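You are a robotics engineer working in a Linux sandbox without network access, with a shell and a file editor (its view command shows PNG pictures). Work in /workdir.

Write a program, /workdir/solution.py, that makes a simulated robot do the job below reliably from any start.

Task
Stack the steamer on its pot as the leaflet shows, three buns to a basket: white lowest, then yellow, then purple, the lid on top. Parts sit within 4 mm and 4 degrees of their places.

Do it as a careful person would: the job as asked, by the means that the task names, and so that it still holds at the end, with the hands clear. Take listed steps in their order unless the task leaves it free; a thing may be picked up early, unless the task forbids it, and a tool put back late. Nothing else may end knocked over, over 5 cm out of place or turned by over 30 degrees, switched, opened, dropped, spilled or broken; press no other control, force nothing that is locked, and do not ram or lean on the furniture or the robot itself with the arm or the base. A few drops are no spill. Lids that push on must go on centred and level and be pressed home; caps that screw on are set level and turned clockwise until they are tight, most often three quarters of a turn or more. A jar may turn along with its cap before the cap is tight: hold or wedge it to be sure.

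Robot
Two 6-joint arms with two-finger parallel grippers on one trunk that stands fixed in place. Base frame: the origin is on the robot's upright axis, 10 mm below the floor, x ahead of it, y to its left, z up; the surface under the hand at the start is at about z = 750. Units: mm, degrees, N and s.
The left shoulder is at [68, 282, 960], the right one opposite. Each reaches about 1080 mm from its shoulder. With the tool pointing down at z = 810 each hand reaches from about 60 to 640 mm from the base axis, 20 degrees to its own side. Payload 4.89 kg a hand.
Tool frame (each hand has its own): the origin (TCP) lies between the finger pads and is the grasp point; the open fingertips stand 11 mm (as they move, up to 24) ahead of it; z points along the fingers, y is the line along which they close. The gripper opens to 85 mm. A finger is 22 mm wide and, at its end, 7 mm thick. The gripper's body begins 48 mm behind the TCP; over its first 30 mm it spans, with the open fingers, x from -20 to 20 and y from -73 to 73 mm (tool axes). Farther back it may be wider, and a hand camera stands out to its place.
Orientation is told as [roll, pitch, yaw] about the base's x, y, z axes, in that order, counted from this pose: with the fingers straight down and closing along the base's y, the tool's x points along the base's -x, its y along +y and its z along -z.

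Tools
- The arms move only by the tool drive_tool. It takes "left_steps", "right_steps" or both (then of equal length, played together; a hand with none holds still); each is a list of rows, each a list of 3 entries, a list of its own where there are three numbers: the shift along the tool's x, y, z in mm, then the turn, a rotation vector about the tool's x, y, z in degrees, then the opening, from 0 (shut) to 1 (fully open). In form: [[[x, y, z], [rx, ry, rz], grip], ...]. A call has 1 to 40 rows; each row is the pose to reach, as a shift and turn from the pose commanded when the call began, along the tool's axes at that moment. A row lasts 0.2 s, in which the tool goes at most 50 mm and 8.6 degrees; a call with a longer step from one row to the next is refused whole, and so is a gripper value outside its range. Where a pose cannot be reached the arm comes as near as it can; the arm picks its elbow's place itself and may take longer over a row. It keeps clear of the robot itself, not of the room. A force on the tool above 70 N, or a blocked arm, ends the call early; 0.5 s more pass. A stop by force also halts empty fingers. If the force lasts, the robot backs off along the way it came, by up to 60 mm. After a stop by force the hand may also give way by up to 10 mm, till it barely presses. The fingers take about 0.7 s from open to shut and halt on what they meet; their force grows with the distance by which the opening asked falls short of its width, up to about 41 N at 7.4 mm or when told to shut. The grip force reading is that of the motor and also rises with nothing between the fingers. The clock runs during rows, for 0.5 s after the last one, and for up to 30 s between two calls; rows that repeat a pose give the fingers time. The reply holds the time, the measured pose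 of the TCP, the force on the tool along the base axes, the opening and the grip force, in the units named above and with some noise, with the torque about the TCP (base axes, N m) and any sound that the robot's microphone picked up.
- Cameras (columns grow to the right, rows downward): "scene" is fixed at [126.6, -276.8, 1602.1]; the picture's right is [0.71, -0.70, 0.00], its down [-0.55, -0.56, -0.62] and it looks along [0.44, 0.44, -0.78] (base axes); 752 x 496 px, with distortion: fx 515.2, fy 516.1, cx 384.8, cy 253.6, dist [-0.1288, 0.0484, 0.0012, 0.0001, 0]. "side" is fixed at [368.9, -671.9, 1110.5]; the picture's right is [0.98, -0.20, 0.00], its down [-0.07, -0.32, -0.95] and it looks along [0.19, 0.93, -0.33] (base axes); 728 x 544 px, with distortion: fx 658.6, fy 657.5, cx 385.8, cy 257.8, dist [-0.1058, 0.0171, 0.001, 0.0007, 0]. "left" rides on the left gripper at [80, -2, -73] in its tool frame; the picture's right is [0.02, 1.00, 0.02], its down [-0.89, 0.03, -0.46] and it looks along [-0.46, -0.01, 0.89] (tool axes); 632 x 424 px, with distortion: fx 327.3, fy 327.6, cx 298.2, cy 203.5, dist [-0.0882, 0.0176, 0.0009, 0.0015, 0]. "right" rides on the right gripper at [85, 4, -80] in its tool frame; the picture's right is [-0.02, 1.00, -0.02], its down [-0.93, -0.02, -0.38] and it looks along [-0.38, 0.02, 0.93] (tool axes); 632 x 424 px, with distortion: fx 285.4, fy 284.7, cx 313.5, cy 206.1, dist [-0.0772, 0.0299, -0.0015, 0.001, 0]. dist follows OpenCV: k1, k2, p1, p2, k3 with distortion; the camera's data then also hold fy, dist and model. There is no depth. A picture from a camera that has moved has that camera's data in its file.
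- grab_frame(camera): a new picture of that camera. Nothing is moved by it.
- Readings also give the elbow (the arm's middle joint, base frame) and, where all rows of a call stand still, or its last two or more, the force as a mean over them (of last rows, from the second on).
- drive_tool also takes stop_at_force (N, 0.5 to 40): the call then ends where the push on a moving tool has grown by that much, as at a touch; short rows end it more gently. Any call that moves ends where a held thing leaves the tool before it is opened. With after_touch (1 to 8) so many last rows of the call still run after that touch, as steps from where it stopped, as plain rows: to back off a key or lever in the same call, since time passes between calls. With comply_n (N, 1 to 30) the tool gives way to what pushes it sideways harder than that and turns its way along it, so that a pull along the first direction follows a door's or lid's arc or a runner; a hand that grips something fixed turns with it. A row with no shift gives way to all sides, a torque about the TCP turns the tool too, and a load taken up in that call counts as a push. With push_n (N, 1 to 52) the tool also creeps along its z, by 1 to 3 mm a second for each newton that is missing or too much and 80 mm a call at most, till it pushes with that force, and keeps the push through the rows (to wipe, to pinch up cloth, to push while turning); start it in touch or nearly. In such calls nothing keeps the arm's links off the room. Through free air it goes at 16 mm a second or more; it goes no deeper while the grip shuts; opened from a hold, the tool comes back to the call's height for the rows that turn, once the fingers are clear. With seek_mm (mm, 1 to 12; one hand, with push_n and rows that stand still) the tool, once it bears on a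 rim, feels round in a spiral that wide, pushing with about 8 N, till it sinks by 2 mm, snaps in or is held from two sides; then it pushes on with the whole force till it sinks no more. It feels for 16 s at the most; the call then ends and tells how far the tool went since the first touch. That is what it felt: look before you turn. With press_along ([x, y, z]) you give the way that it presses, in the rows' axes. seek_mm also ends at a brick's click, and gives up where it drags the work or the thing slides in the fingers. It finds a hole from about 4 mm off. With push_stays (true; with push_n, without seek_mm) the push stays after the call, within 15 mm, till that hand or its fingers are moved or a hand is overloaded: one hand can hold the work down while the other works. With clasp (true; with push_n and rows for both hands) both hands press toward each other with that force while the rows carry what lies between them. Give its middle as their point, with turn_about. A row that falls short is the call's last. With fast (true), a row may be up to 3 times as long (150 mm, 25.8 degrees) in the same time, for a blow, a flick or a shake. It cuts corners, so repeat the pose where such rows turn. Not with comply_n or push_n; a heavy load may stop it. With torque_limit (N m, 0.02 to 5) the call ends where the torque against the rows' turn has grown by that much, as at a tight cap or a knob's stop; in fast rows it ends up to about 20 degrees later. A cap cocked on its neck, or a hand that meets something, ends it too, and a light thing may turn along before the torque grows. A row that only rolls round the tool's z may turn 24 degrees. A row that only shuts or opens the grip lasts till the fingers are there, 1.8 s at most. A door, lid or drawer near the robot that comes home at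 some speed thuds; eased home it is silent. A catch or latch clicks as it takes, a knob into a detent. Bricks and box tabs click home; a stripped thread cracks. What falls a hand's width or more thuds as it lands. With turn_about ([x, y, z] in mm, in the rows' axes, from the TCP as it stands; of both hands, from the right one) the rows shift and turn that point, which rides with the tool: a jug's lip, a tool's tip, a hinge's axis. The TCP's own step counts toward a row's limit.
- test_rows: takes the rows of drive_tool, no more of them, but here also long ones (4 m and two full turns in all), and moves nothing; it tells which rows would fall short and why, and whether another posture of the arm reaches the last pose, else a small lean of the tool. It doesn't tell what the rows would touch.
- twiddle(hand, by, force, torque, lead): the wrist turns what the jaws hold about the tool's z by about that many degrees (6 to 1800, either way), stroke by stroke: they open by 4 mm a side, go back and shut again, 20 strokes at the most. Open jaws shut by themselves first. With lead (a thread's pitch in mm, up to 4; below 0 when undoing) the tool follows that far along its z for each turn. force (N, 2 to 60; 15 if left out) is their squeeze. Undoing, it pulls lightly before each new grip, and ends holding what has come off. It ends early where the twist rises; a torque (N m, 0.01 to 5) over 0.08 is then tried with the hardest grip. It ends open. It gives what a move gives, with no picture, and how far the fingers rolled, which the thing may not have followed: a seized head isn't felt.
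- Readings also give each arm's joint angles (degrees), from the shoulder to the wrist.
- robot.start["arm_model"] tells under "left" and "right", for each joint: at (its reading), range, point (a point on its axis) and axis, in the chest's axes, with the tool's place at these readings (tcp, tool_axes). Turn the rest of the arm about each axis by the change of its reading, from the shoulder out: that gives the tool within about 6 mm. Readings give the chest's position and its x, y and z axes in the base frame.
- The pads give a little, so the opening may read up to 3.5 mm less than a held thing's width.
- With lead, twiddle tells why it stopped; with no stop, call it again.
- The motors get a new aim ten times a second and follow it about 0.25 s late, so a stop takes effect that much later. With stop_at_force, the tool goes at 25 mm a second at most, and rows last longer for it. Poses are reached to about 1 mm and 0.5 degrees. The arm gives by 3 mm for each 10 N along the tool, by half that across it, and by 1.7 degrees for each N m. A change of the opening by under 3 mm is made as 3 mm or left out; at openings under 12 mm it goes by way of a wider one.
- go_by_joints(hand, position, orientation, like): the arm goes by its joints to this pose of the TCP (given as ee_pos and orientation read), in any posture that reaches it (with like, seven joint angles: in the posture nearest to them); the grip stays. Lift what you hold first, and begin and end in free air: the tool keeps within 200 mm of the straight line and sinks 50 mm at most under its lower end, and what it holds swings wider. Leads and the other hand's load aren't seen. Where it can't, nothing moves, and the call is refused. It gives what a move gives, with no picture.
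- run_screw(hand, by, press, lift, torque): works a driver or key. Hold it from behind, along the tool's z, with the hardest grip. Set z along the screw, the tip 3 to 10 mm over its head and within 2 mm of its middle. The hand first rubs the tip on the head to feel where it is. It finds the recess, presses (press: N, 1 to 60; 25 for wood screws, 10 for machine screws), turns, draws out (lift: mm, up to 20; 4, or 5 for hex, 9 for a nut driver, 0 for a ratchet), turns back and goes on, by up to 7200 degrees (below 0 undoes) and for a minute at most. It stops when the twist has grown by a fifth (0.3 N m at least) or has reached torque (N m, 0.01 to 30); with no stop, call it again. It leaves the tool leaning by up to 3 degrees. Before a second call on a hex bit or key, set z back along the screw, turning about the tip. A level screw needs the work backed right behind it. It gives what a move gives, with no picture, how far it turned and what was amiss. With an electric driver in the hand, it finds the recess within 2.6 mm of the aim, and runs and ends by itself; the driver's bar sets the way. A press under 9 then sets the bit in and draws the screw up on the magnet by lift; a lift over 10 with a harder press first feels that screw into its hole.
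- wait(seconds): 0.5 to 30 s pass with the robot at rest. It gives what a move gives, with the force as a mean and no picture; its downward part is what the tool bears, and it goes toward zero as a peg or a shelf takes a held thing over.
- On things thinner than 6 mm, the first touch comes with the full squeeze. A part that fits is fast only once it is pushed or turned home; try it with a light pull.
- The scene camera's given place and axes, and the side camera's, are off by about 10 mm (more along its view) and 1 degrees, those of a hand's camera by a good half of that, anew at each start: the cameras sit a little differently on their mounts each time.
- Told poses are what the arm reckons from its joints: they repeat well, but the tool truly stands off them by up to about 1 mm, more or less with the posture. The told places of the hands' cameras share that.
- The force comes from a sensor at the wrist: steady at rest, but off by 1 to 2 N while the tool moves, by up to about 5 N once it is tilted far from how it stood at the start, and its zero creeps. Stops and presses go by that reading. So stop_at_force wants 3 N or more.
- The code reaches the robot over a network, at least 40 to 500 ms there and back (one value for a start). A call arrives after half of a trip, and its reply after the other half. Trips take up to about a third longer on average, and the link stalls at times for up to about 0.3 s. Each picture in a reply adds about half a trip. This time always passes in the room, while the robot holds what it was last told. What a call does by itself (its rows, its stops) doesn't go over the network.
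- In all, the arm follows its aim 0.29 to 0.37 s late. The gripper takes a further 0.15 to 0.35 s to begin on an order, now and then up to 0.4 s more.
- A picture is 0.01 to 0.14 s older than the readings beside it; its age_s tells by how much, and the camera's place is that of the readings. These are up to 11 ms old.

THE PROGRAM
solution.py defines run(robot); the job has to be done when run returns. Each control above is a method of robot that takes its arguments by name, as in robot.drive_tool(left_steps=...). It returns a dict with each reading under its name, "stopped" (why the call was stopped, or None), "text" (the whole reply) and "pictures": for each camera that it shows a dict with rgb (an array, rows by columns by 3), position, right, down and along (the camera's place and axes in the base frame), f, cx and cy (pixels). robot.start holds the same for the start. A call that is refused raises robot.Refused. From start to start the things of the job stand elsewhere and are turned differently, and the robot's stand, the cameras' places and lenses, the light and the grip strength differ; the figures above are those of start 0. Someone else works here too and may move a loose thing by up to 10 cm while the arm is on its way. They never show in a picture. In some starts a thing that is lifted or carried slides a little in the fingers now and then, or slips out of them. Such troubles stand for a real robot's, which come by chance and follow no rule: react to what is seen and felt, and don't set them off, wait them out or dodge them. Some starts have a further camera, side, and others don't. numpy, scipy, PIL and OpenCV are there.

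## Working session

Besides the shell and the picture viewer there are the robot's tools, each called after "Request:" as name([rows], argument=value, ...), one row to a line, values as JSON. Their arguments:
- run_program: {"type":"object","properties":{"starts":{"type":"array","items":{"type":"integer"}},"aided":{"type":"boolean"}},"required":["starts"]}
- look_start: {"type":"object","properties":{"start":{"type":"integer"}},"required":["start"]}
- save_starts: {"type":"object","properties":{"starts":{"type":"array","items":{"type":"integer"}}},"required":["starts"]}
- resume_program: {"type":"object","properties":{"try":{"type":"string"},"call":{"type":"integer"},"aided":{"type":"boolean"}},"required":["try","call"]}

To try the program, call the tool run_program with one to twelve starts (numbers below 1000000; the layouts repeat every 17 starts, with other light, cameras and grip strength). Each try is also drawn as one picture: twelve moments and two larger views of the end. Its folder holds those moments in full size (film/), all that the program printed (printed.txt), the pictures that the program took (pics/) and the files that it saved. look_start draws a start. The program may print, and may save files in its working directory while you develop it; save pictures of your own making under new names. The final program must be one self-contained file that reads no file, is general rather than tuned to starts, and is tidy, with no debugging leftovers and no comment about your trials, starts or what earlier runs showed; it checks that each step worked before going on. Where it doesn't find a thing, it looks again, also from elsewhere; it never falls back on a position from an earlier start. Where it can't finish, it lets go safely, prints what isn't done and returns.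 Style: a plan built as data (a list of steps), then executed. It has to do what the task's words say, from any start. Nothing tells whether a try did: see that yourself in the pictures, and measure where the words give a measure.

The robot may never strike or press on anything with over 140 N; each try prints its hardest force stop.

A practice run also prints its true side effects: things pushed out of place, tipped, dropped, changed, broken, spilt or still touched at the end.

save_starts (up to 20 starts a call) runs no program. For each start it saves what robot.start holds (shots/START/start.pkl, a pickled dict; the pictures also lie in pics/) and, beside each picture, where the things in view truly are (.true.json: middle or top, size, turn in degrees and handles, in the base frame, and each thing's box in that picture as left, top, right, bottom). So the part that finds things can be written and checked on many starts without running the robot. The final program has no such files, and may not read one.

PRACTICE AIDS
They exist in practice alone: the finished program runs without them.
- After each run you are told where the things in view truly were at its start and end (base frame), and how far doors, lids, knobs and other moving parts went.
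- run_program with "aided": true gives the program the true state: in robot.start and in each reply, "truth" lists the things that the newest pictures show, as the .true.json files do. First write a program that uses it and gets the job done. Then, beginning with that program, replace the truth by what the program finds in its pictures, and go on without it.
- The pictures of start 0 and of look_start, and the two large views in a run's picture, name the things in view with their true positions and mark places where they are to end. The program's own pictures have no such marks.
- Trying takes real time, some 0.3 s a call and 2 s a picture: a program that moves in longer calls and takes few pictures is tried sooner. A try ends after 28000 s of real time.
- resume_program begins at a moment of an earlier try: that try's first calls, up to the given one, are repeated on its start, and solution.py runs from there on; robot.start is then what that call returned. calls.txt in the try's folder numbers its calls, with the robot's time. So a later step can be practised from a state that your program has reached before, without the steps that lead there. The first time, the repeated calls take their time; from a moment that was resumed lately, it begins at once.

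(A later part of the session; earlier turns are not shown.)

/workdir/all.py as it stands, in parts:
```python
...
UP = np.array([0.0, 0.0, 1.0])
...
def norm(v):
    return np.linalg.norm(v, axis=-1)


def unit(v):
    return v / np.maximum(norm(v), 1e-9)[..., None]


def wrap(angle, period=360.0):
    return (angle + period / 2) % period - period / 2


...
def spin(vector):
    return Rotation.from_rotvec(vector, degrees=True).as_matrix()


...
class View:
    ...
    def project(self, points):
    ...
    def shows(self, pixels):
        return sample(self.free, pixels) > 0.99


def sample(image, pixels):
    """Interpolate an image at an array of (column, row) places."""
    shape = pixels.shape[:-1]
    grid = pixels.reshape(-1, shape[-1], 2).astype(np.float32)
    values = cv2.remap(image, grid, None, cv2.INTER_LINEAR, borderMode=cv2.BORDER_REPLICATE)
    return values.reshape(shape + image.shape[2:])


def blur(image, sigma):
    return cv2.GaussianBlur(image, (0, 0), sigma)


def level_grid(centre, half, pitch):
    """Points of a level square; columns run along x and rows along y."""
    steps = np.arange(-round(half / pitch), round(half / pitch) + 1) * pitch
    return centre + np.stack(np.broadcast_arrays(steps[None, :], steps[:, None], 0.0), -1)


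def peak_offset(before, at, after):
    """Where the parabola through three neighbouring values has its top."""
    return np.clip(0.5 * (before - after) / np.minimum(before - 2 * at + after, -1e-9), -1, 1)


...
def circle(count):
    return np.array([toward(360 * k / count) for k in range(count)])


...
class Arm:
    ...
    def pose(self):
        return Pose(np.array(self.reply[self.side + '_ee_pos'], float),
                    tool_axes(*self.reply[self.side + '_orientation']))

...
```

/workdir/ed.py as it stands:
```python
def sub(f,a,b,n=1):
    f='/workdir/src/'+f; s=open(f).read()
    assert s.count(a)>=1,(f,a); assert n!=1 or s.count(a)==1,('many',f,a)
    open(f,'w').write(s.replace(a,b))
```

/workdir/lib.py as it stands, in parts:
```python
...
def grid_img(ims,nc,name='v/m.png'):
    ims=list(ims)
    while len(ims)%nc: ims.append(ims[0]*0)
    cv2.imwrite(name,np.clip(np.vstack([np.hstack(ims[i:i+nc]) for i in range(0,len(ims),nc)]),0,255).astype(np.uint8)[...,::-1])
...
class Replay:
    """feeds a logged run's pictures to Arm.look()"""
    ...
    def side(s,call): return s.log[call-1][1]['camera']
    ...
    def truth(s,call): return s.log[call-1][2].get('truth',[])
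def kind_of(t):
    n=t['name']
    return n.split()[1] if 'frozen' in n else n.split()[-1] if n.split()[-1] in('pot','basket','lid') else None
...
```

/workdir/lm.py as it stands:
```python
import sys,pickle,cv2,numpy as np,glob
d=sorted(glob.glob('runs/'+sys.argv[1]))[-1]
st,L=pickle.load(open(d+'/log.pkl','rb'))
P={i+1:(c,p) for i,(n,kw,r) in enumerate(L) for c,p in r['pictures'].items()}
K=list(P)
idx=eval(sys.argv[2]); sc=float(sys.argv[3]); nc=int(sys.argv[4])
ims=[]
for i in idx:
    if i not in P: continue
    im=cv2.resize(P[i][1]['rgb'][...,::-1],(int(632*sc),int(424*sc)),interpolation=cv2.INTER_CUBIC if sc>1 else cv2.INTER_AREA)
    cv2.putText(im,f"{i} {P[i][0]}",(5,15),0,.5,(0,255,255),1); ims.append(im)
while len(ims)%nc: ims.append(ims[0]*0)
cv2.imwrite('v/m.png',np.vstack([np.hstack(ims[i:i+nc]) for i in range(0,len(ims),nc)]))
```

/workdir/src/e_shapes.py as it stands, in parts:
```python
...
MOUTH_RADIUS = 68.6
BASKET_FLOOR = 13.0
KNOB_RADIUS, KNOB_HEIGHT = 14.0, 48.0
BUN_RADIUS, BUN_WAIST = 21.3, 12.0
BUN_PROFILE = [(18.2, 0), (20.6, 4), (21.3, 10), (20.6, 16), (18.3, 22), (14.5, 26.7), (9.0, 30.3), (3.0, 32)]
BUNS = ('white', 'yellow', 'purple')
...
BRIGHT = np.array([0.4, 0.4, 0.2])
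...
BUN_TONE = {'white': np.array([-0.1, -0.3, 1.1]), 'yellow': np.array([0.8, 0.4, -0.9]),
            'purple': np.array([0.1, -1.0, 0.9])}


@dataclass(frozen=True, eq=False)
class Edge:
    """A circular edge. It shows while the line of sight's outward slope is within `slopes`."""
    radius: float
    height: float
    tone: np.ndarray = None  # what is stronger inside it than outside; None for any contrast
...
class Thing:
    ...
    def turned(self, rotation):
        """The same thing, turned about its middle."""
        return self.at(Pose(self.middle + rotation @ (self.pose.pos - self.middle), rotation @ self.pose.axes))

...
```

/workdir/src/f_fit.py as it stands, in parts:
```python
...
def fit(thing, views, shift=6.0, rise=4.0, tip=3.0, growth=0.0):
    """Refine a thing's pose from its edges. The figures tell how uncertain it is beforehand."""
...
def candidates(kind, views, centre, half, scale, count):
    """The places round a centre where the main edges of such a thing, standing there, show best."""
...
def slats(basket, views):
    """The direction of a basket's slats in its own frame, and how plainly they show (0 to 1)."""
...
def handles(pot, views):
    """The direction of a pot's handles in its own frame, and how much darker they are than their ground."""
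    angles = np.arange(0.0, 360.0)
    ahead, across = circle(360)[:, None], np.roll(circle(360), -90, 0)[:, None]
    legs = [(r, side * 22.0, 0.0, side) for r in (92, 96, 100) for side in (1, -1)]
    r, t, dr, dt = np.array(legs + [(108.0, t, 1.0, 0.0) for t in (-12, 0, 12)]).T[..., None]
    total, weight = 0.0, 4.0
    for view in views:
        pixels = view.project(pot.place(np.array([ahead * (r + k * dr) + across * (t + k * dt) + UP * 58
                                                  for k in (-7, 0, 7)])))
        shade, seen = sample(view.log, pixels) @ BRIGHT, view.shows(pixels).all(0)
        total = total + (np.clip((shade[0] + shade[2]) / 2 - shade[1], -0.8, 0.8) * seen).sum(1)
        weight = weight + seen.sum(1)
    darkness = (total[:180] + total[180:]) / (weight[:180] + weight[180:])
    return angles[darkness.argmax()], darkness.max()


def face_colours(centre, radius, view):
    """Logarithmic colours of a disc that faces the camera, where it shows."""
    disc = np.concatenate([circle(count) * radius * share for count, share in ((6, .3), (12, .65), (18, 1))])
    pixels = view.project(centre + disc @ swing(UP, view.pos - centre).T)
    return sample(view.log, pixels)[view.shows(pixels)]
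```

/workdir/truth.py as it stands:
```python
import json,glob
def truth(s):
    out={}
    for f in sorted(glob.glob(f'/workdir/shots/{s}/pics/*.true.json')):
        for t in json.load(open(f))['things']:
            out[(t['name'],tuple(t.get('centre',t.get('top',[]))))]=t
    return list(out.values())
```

```bash
cd /workdir && cat t7.py t8.py t9.py; ls runs/006_start19 runs/006_start19/film; cat shots/0/pics/000_scene.true.json | head -c 2500; nproc; free -g
```

```text
from lib import *
ims=[]
r=np.arange(50,95,.15); ks=np.linspace(-1.6,1.6,65)
for n in (19,21,14,10,11,15):
    R=Replay(f'006_start{n}'); T=truth(n%17)
    acc=np.zeros((65,len(r)));cnt=acc+1e-6
    for i in R.calls:
        v=R.view(i)
        for t in T:
            if kind_of(t)!='basket' or t['tilt']: continue
            b=true_thing(t)
            if norm(v.pos-b.middle)>330: continue
            uv=v.project(b.place(RIM_POINTS[:,None]*r[None,:,None]+60*UP)); L=sample(v.log,uv)@BRIGHT; ok=v.shows(uv).all(1)
            eye=b.pose.local(v.pos)/b.scale; k=((eye-RIM_POINTS*72)*RIM_POINTS).sum(1)/(eye[2]-60)
            for j in np.nonzero(ok&(abs(k)<1.6))[0]:
                q=int(round((k[j]+1.6)*20)); acc[q]+=L[j]-L[j,146]; cnt[q]+=1
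    im=cv2.resize(np.clip(220+acc/cnt*260,0,255),(300,390),interpolation=cv2.INTER_NEAREST)[...,None].repeat(3,2).astype(np.uint8)
    for (er,ez),col in (((69.6,60),(255,0,0)),((80.2,52),(0,255,0)),((73.8,58.5),(0,128,255)),((73.8,52),(255,255,0))):
        for y in range(0,390,12): k=y/390*3.25-1.625; cv2.circle(im,(int((er+k*(60-ez)-50)/.15),y),1,col,-1)
    ims.append(im)
grid_img(ims,6)
# refine edge radii/heights: regress residual (mm, radial) on slope
from lib import *
D={}; errs={}
for n in (19,21,14,10,11,15,12):
    R=Replay(f'006_start{n}'); T=truth(n%17); V=[(R.side(i),R.view(i)) for i in R.calls]
    s=np.mean([true_thing(t).scale for t in T if kind_of(t) in('pot','lid')])
    for t in T:
        k=kind_of(t)
        if not k or t['tilt']: continue
        b=replace(true_thing(t),scale=s)
        for h,v in V:
            if norm(v.pos-b.middle)>330 or not v.shows(v.project(b.middle[None]))[0]: continue
            f=fit(b,[v],2,.3,.1)
            g=fit(b.adjusted(np.array([3,-3,2,1,1,0])),[v]); errs.setdefault(k,[]).append([*(g.middle-b.middle),g.tilt,g.support])
            eye=f.pose.local(v.pos)/f.scale
            for j,(P,N,tone) in enumerate(outline(f,v)):
                if not len(P): continue
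                px=v.project(f.place(P)); line=px[:,None]+np.arange(-6,7)[None,:,None]*N[:,None]
                c=sample(v.rgb,line); st=contrast((c[:,2:]-c[:,:-2])/c.mean(1,keepdims=True),tone); a=st[:,3:8].argmax(1)+3; r=np.arange(len(P))
                off=a-5+peak_offset(st[r,a-1],st[r,a],st[r,a+1]); rad=unit(P*[1,1,0])
                lev=((v.project(f.place(P+rad))-px)*N).sum(1); levz=((v.project(f.place(P+UP))-px)*N).sum(1)
                ok=v.shows(px)
                for q in np.nonzero(ok)[0]: D.setdefault((k,j) if k not in BUNS else ('bun',P[q,2]),[]).append([lev[q],levz[q],off[q],st[q,a[q]]])
for key in sorted(D):
    d=np.array(D[key]); g=d[d[:,3]>.06]
    x=least_squares(lambda x:np.r_[g[:,:2]@x-g[:,2],x*2],[0,0],loss='cauchy',f_scale=.7)
    print(key,len(d),'strong',round(len(g)/len(d),2),'med',np.median(d[:,3]).round(2),'dr,dz',x.x,'mad',np.median(abs(x.fun)).round(2))
for k,e in errs.items(): e=np.array(e); print(k,len(e),'mean',e.mean(0),'rms',np.sqrt((e**2).mean(0)),'max',abs(e).max(0),'minsup',np.sort(e[:,4])[:4])
from lib import *
import inspect
rows=[];P=[]
for n in (19,21,14,10,11,15,12):
    R=Replay(f'006_start{n}'); T=truth(n%17); z=R.cal['left'][1]
    V=[R.view(i) for h in R.arms for i in [i for i in R.calls if R.side(i)==h][:6]]
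    s=[t['size'][0] for t in T if kind_of(t)=='lid'][0]/160
    for kind in ('pot','basket','lid')+BUNS:
        for c in candidates(kind,V,np.array([750,200,z+(0 if kind=='pot' else 6)]),660,s if kind in BUNS else 1,3 if kind in('pot','lid') else 7):
            f=fit(c,V,growth=0 if c.is_bun else 5,tip=0 if kind=='pot' else 3)
            t=min([t for t in T if kind_of(t)],key=lambda t:apart(np.array(t['centre']),f.middle))
            e=f.place(UP*HEIGHT[kind]/2)-t['centre']; ok=kind_of(t)==kind and norm(e)<10
            C=[face_colours(f.middle,f.radius*.7,v) for v in V]; C=[c for c in C if len(c)>20]
            if not C: continue
            A=np.concatenate(C); ch=np.c_[A[:,0]-A[:,1],A[:,1]-A[:,2],A@BRIGHT]
            rough=np.median([np.std(c@(BUN_TONE[kind] if f.is_bun else BRIGHT)) for c in C])
            x=[0,0]
            if kind=='pot': a,d=handles(f,V); x=[wrap(a-90-t['yaw'],180),d]
            if kind in('basket','lid'): a,d=slats(f,V); x=[wrap(a-t['yaw'],180),d]
            if kind=='pot' and ok: P.append((f,V,t))
            rows.append((kind,ok,[f.support,*np.median(ch,0),rough,f.pose.pos[2]-z,*x,norm(e) if ok else 0]))
print('support rg gb lum rough z ang str err')
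for kind in ('pot','basket','lid')+BUNS:
    a=np.array([r[2] for r in rows if r[0]==kind and r[1]]); print(kind,len(a),'\n min',a.min(0),'\n max',a.max(0))
    a=np.array([r[2] for r in rows if r[0]==kind and not r[1]]); print(a[np.argsort(-a[:,0])[:5]])
# handle geometry
best=[]
for zz in (52,55,58,61,64):
    acc=0
    for f,V,t in P:
        g=level_grid(UP*zz,120,1.); f=f.turned(spin([0,0,t['yaw']]))
        for v in V:
            uv=v.project(f.place(g)); L=sample(v.log,uv)@BRIGHT; acc=acc+(L-blur(L,6))*v.shows(uv)
    acc=acc+acc[::-1,::-1]
    print(zz,'bar',95+acc[215:,110:131].mean(1).argmin(),acc[215:,110:131].mean(1).min().round(1),'leg',acc[212:220,120:160].mean(0).argmin(),acc[212:220,120:160].mean(0).min().round(1))
runs/006_start19:
cal.pkl
calls.txt
film
film.png
log.pkl
pics
printed.txt
solution.py

runs/006_start19/film:
00_0s.png
01_5s.png
02_18s.png
03_26s.png
04_39s.png
05_44s.png
06_58s.png
07_65s.png
08_79s.png
09_85s.png
10_96s.png
11_96s.png
{"time_s": 0.0, "things": [{"name": "steamer pot", "centre": [571.0, 146.0, 787.0], "size": [155.0, 211.0, 74.0], "yaw": -108.0, "tilt": 0, "foot_top_z": [750.0, 824.0], "box": [329, 230, 430, 309]}, {"name": "bamboo steamer basket", "centre": [743.0, 553.0, 787.0], "size": [151.0, 151.0, 57.0], "yaw": 101.0, "tilt": 0, "foot_top_z": [758.0, 815.0], "box": [283, 110, 345, 164]}, {"name": "frozen white bun", "centre": [602.0, -69.0, 772.0], "size": [40.0, 40.0, 30.0], "yaw": -79.0, "tilt": 0, "foot_top_z": [757.0, 788.0], "box": [463, 321, 485, 343]}, {"name": "frozen white bun", "centre": [609.0, -171.0, 772.0], "size": [40.0, 40.0, 30.0], "yaw": -3.0, "tilt": 0, "foot_top_z": [757.0, 788.0], "box": [508, 353, 530, 377]}, {"name": "frozen white bun", "centre": [582.0, 22.0, 772.0], "size": [40.0, 40.0, 30.0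], "yaw": 179.0, "tilt": 0, "foot_top_z": [757.0, 788.0], "box": [419, 298, 441, 319]}, {"name": "bamboo steamer basket", "centre": [485.0, 524.0, 786.0], "size": [151.0, 151.0, 57.0], "yaw": -159.0, "tilt": 6, "foot_top_z": [748.0, 824.0], "box": [198, 161, 271, 227]}, {"name": "frozen yellow bun", "centre": [485.0, -64.0, 768.0], "size": [40.0, 40.0, 30.0], "yaw": -52.0, "tilt": 14, "foot_top_z": [747.0, 790.0], "box": [417, 360, 441, 383]}, {"name": "frozen yellow bun", "centre": [701.0, -79.0, 772.0], "size": [40.0, 40.0, 30.0], "yaw": 97.0, "tilt": 0, "foot_top_z": [757.0, 788.0], "box": [499, 293, 520, 315]}, {"name": "frozen yellow bun", "centre": [695.0, -176.0, 772.0], "size": [40.0, 40.0, 30.0], "yaw": -27.0, "tilt": 0, "foot_top_z": [757.0, 788.0], "box": [537, 326, 559, 349]}, {"name": "bamboo steamer basket", "centre": [734.0, 367.0, 787.0], "size": [151.0, 151.0, 57.0], "yaw": 15.0, "tilt": 0, "foot_top_z": [758.0, 815.0], "box": [330, 146, 396, 206]}, {"name": "frozen purple bun", "centre": [483.0, -202.0, 765.0], "size": [40.0, 40.0, 30.0], "yaw": -72.0, "tilt": 0, "foot_top_z": [750.0, 780.0], "box": [476, 414, 501, 440]}, {"name": "frozen purple bun", "centre": [529.0, 18.0, 772.0], "size": [40.0, 40.0, 30.0], "yaw": 35.0, "tilt": 0, "foot_top_z": [757.0, 788.0], "box": [402, 316, 423, 338]}, {"name": "frozen purple bun", "centre": [711.0, 20.0, 772.0], "size": [40.0, 40.0, 30.0], "yaw": -91.0, "tilt": 0, "foot_top_z": [757.0, 788.0], "box": [463, 262, 483, 282]}, {"name": "bamboo steamer lid", "centre": [554.0, 364.0, 785.0], "size": [151.0, 151.0, 53.0], "yaw": -143.0, "tilt": 0, "foot_top_z": [758.0, 811.0], "box": [269, 192, 340, 252
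               total        used        free      shared  buff/cache   available
Mem:               3           0           3           0           0           3
Swap:              0           0           0
```

View /workdir/start0/pics/000_scene.png

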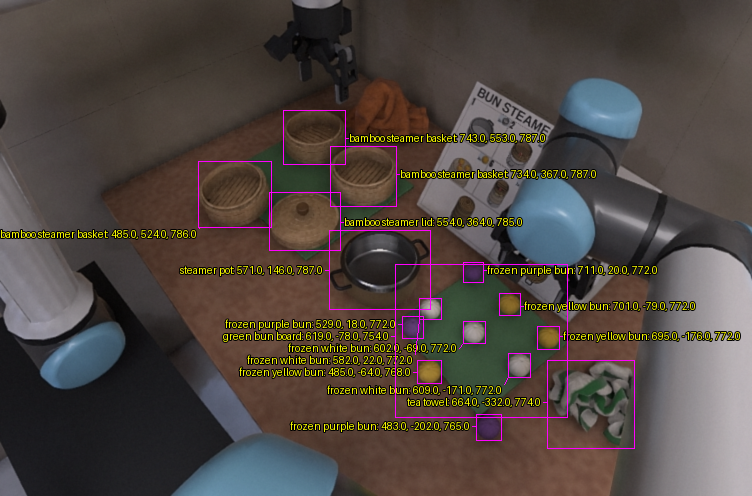

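```bash
cd /workdir && nproc; cat > t10.py <<'E'
from lib import *
ims=[]
col={'white':(255,255,255),'yellow':(255,220,0),'purple':(190,60,220),'pot':(150,150,150),'basket':(220,160,80),'lid':(255,90,40)}
for n in range(17):
    im=np.full((330,400,3),30,np.uint8); f=lambda p:(int(250-p[1]*.3),int(390-p[0]*.3))
    for t in truth(n):
        k=kind_of(t); c=t.get('centre',t.get('top'))
        if k: cv2.circle(im,f(c),int(t['size'][0]*.15),col[k],-1 if t['tilt'] else 1)
        if not k or k=='pot':
            R=spin([0,0,t['yaw']]); P=[f(np.array(c)+R@np.array([a*t['size'][0]/2,b*t['size'][1]/2,0])) for a,b in((1,1),(1,-1),(-1,-1),(-1,1))]
            cv2.polylines(im,[np.array(P)],True,(0,200,0) if 'board' in t['name'] else (100,150,255),1)
    cv2.putText(im,str(n),(5,15),0,.5,(255,255,0),1)
    for y in(420,-420): cv2.circle(im,f((60,y)),int(920*.3),(70,70,70),1)
    im[0]=im[:,0]=128
    ims.append(im)
grid_img(ims,5)
for t in truth(0):
    if not kind_of(t): print(t)
E
python3 t10.py
```

```text
2Traceback (most recent call last):
  File "/workdir/t10.py", line 10, in <module>
    R=spin([0,0,t['yaw']]); P=[f(np.array(c)+R@np.array([a*t['size'][0]/2,b*t['size'][1]/2,0])) for a,b in((1,1),(1,-1),(-1,-1),(-1,1))]
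                ~^^^^^^^
KeyError: 'yaw'
```

View /workdir/v/m.png

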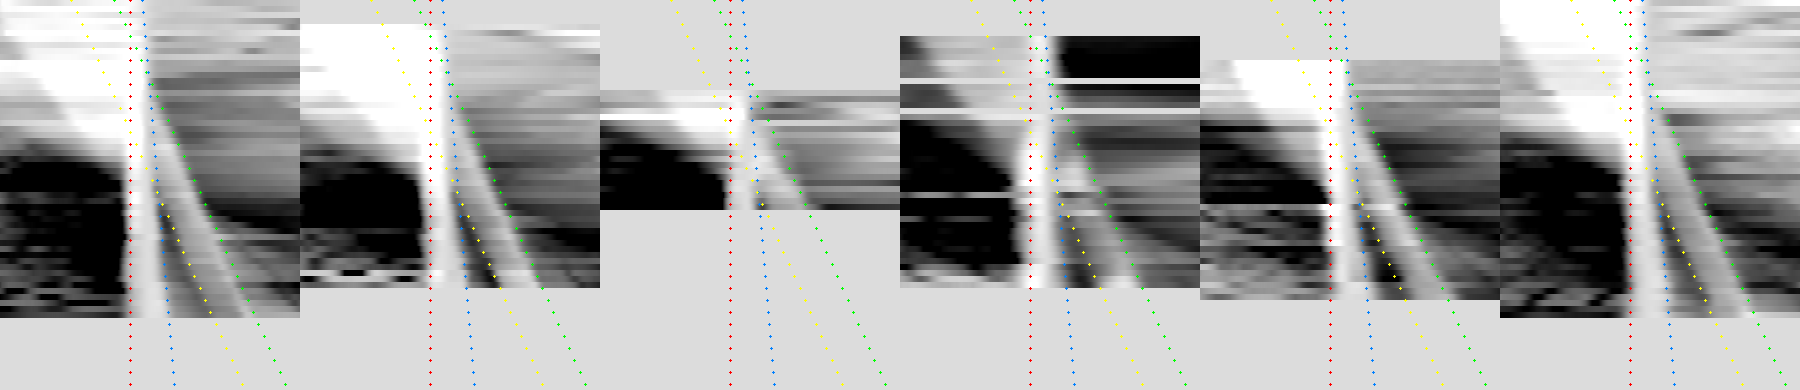

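```bash
cd /workdir && sed -i "s/if not k or k=='pot':/if 'yaw' not in t: cv2.circle(im,f(c),5,(0,255,255),-1)\n        elif not k or k=='pot':/" t10.py && python3 t10.py
```

```text
{'name': 'green bun board', 'centre': [619.0, -78.0, 754.0], 'size': [233.0, 233.0, 7.0], 'yaw': -97.0, 'tilt': 0, 'foot_top_z': [750.0, 757.0], 'box': [380, 341, 645, 467]}
{'name': 'tea towel', 'centre': [664.0, -332.0, 774.0], 'corners': [[593.0, -247.0, 770.0], [662.0, -437.0, 773.0], [743.0, -332.0, 768.0], [643.0, -231.0, 778.0]], 'top_z': 819.0, 'own_corners': [[639.0, -256.0, 751.0], [594.0, -329.0, 761.0], [715.0, -391.0, 773.0], [662.0, -386.0, 819.0]], 'lies_open': 0.15, 'box': [538, 434, 779, 556]}
```

View /workdir/v/m.png

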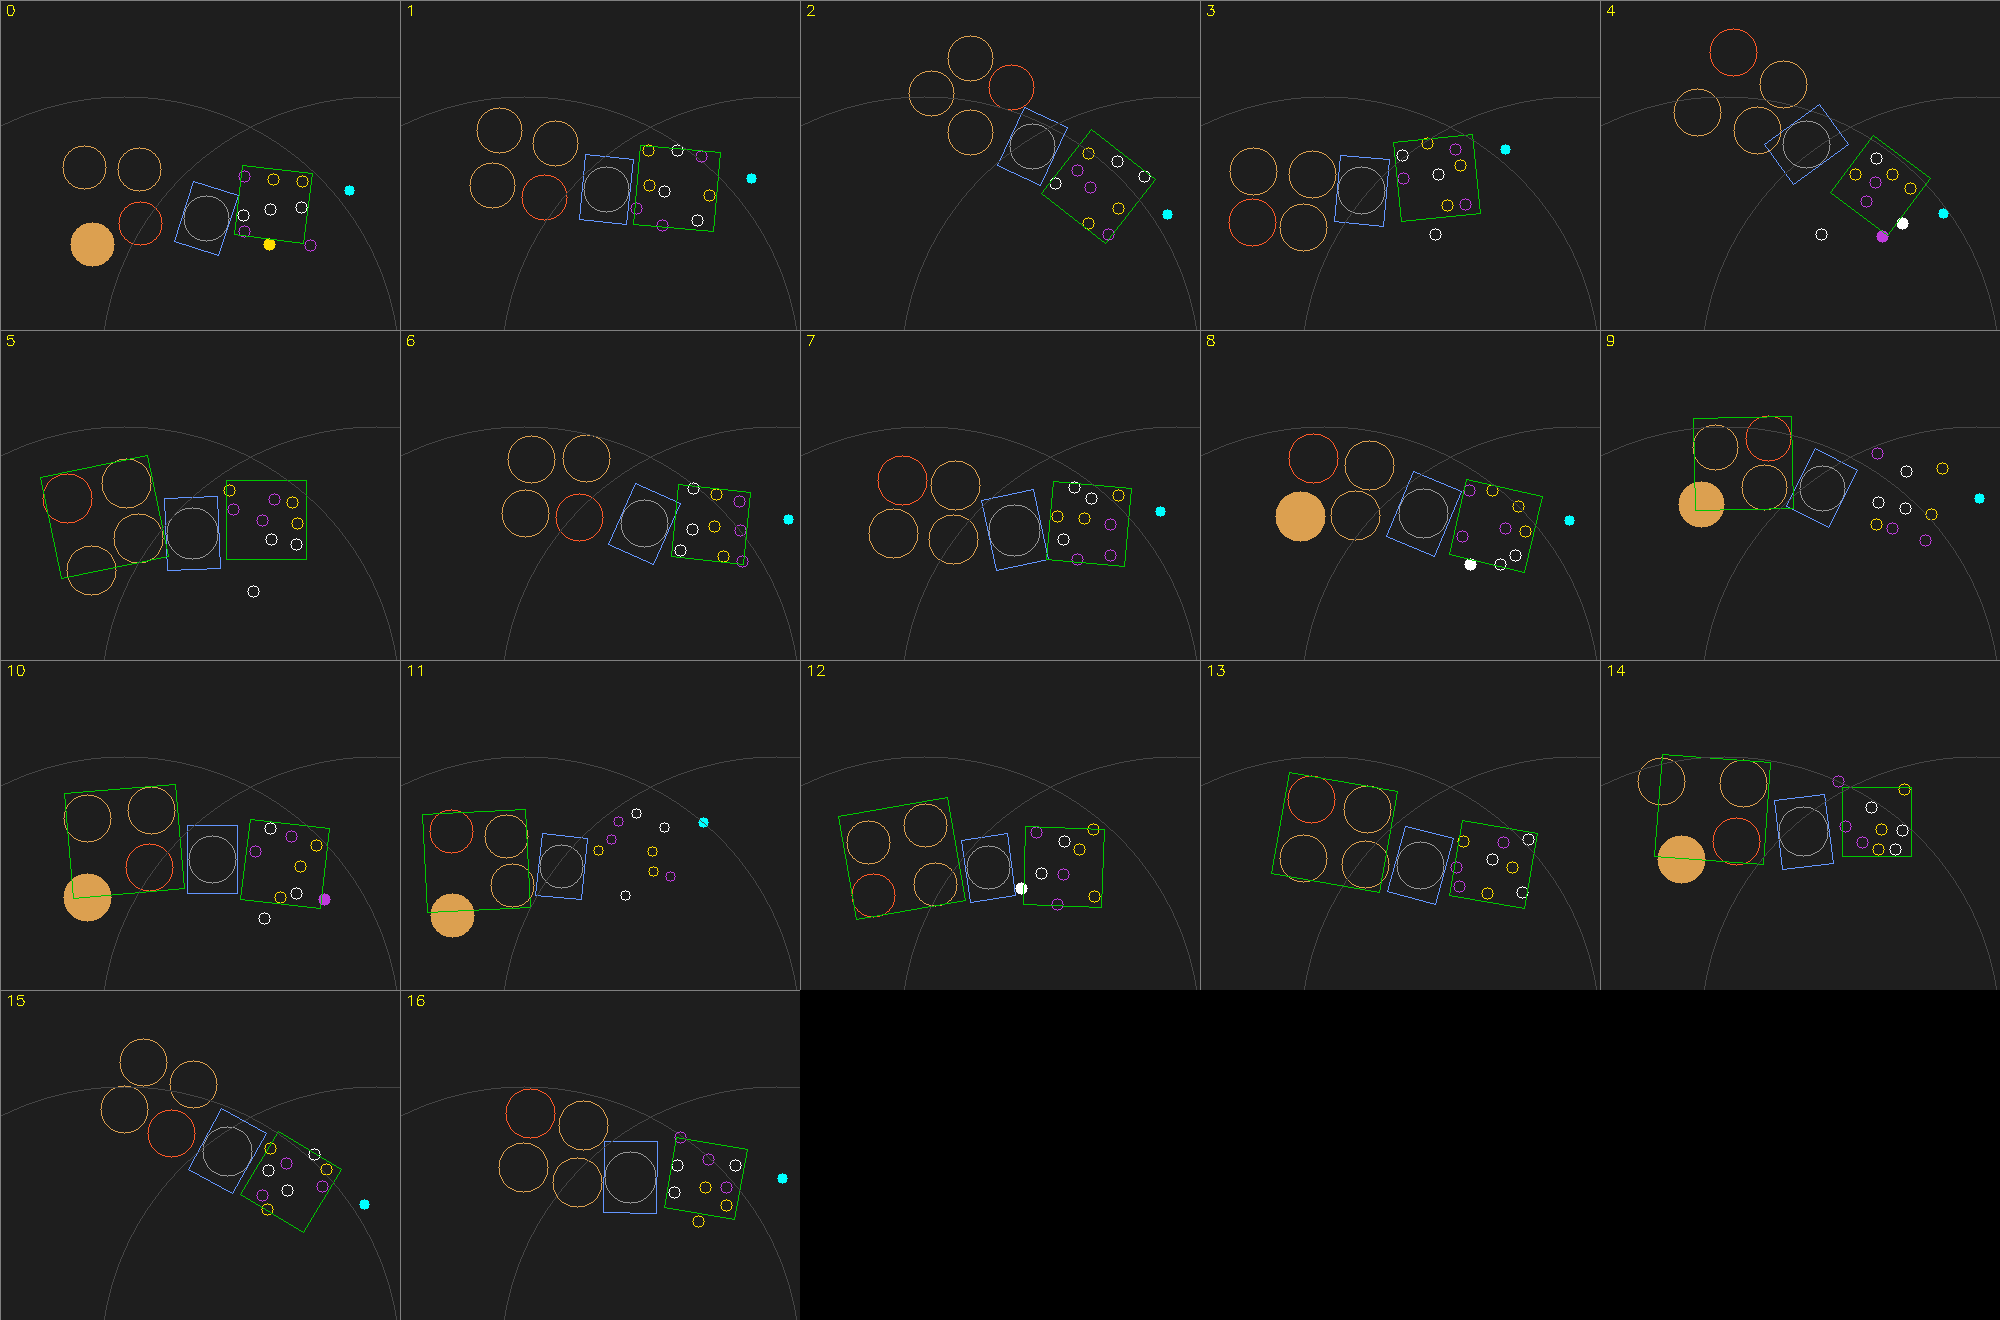

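```bash
cd /workdir && python3 lm.py '007_start16' K 0.8 3; cat runs/007_start16/calls.txt | cut -c1-150 | head -20
```

```text
1 4.0 s drive_tool
2 4.0 s grab_frame
3 6.2 s drive_tool
4 8.8 s drive_tool
5 8.8 s grab_frame
6 8.9 s grab_frame
```

View /workdir/v/m.png

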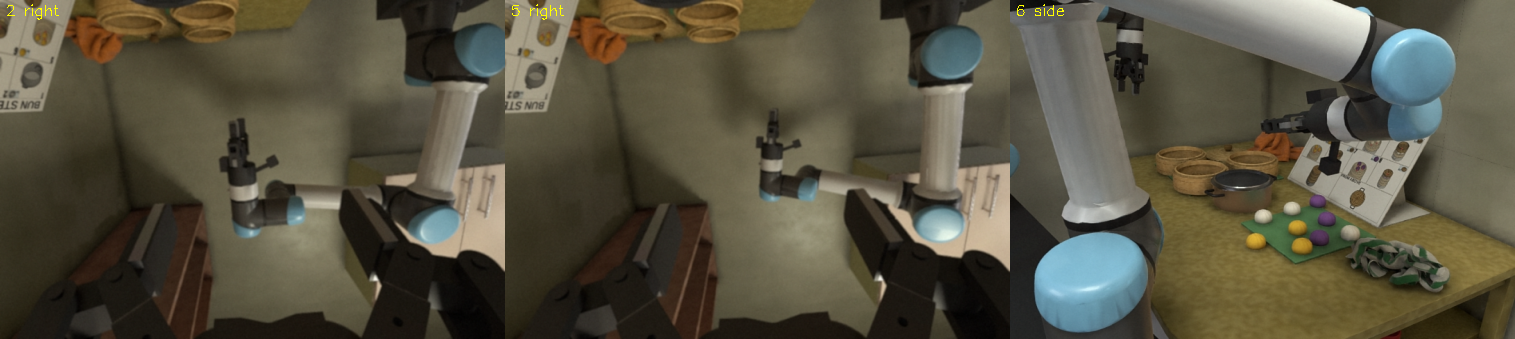

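```bash
cd /workdir && python3 - <<'E'
from ed import sub
sub('f_fit.py',"[(108.0, t, 1.0, 0.0)","[(104.0, t, 1.0, 0.0)")
sub('f_fit.py',"for r in (92, 96, 100)","for r in (90, 94, 98)")
sub('f_fit.py',"+ UP * 58","+ UP * HANDLE_HEIGHT")
sub('f_fit.py',"""    angles = np.arange(0.0, 360.0)
""","")
sub('f_fit.py',"""    return angles[darkness.argmax()], darkness.max()
""","""    at = darkness.argmax()
    return at + 2 * peak_offset(darkness[at - 2], darkness[at], darkness[at - 178]), darkness[at]
""")
sub('e_shapes.py',"BASKET_FLOOR = 13.0\n","BASKET_FLOOR = 13.0\nHANDLE_HEIGHT = 55.0\n")
E
cat > src/f_know.py <<'E'
def tint(thing, views):
    """Median red to green and green to blue, as logarithms."""
    colours = np.concatenate([face_colours(thing.middle, 0.7 * thing.radius, view) for view in views])
    return np.median(-np.diff(colours), 0) if len(colours) > 5 else np.full(2, np.nan)


def confirmed(thing, views):
    """A fitted thing, if it has the outline, colour and marks of its kind; else None.

    A basket's x axis is laid along its slats, and a pot's y axis through its handles.
    """
    low, high = np.transpose(TINT[thing.kind])
    colour = tint(thing, views)
    if thing.support < 0.66 or not np.all((low < colour) & (colour < high)):
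        return None
    if thing.is_bun:
        return thing
    if thing.kind == 'lid':
        return thing if slats(thing, views)[1] < 0.2 else None
    angle, strength = handles(thing, views) if thing.kind == 'pot' else slats(thing, views)
    turn = wrap(angle - 90 * (thing.kind == 'pot'), 180)
    return thing.turned(spin(turn * thing.pose.axis)) if strength > 0.2 else None


def distinct(things):
    """Of things that claim the same room, the one that fits best."""
    kept = []
    for thing in sorted(things, key=lambda t: -t.support):
        if all(thing.is_bun != other.is_bun or norm(thing.middle - other.middle) > 30 for other in kept):
            kept.append(thing)
    return kept


def recognise(kind, views, centre, half, scale, growth=0.0):
    """The things of a kind that stand about as high as the centre, within a square round it."""
    count = 3 if kind in ('pot', 'lid') else 8
    fits = [fit(guess, views, tip=0.0 if kind == 'pot' else 3.0, growth=growth)
            for guess in candidates(kind, views, centre, half, scale, count)]
    return distinct(filter(None, (confirmed(thing, views) for thing in fits)))


def stereo_points(first, second):
    """Points of whatever has texture in both views."""
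    focal, baseline = 250.0, norm(second.pos - first.pos)
    right = unit(second.pos - first.pos)
    down = unit(np.cross(first.axes[:, 2] + second.axes[:, 2], right))
    rays = level_grid(UP * focal, 480, 1.0)[270:-270, :-180] @ np.array([right, down, np.cross(right, down)])
    images, usable = [], []
    for view in (first, second):
        pixels = view.project(view.pos + rays)
        grey = sample(view.log, pixels) @ BRIGHT
        detail = (grey - blur(grey, 4)) * view.shows(pixels)
        images.append(np.clip(128 + 600 * detail, 0, 255).astype(np.uint8))
        usable.append(cv2.erode(view.shows(pixels).astype(np.uint8), np.ones((9, 9))) > 0)
    matcher = cv2.StereoBM_create(160, 13)
    matcher.setUniquenessRatio(20)
    matcher.setSpeckleWindowSize(150)
    matcher.setSpeckleRange(16)
    disparity = matcher.compute(*images) / 16.0
    rows, columns = np.nonzero(usable[0] & (disparity > 25))
    good = usable[1][rows, columns - disparity[rows, columns].astype(int)]
    rows, columns = rows[good], columns[good]
    return first.pos + rays[rows, columns] * baseline / disparity[rows, columns, None]


def solid_cells(clouds, size=15.0):
    """Middles of the cubic cells that at least two of the point clouds fill."""
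    filled = []
    for cloud in clouds:
        cells, counts = np.unique(np.round(cloud[::3] / size).astype(int), axis=0, return_counts=True)
        filled.append(cells[counts >= 3])
    cells, counts = np.unique(np.concatenate(filled), axis=0, return_counts=True)
    return cells[counts >= 2] * size


E
python3 - <<'E'
from ed import sub
sub('e_shapes.py',"""np.array([0.1, -1.0, 0.9])}
""","""np.array([0.1, -1.0, 0.9])}

# Ranges of red to green and of green to blue, as logarithms.
BAMBOO = ((0.05, 0.5), (0.1, 0.7))
TINT = {'pot': ((-0.25, 0.25), (-0.25, 0.3)), 'basket': BAMBOO, 'lid': BAMBOO,
        'white': ((-0.15, 0.22), (-0.14, 0.28)), 'yellow': ((-0.05, 0.48), (0.6, 3.0)),
        'purple': ((0.12, 0.8), (-1.0, -0.22))}
""")
E
cat > t11.py <<'E'
from lib import *
ims=[]
for n in (19,21,14,10,11,15):
    R=Replay(f'006_start{n}'); T=truth(n%17); z=R.cal['left'][1]
    V=[R.view(i) for h in R.arms for i in [i for i in R.calls if R.side(i)==h][:6]]
    t0=time.time()
    C=solid_cells([stereo_points(V[i],V[i+1]) for i in range(11) if i%3<2]); t1=time.time()-t0
    im=np.zeros((500,640,3),np.uint8); f=lambda p:(int(400-p[1]*.4),int(580-p[0]*.4))
    for p in C[np.argsort(C[:,2])]:
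        h=p[2]-z
        col=(60,60,60) if h<22 else tuple(int(c) for c in cv2.applyColorMap(np.uint8([[min(h*.9,255)]]),cv2.COLORMAP_JET)[0,0,::-1])
        if h>-20: cv2.circle(im,f(p),2,col,-1)
    for t in T:
        if kind_of(t): cv2.circle(im,f(t['centre']),int(t['size'][0]*.2),(255,255,255),1)
    ims.append(im); t0=time.time()
    big=[t for k in('pot','basket','lid') for t in recognise(k,V,np.array([750,200,z+6*(k!='pot')]),660,1,5)]
    s=np.median([t.scale for t in big])
    print(n,round(t1,1),[t.kind[0] for t in big],s.round(3),[len(recognise(k,V,np.array([750,200,z+6]),660,s)) for k in BUNS],round(time.time()-t0,1))
grid_img(ims,3)
E
python3 t11.py
```

```text
19 0.8 ['p', 'b', 'b', 'b', 'l'] 0.962 [3, 3, 3] 5.6
21 0.6 ['p', 'b', 'b', 'b', 'l'] 1.005 [3, 3, 3] 5.5
14 0.7 ['p', 'b', 'b', 'b', 'l'] 1.031 [3, 3, 3] 5.5
10 0.7 ['p', 'b', 'b', 'b', 'l'] 1.012 [3, 3, 3] 5.5
11 0.6 ['p', 'b', 'b', 'b', 'l'] 0.926 [3, 3, 3] 5.4
15 0.7 ['p', 'b', 'b', 'b', 'l'] 1.031 [3, 3, 3] 5.7
```

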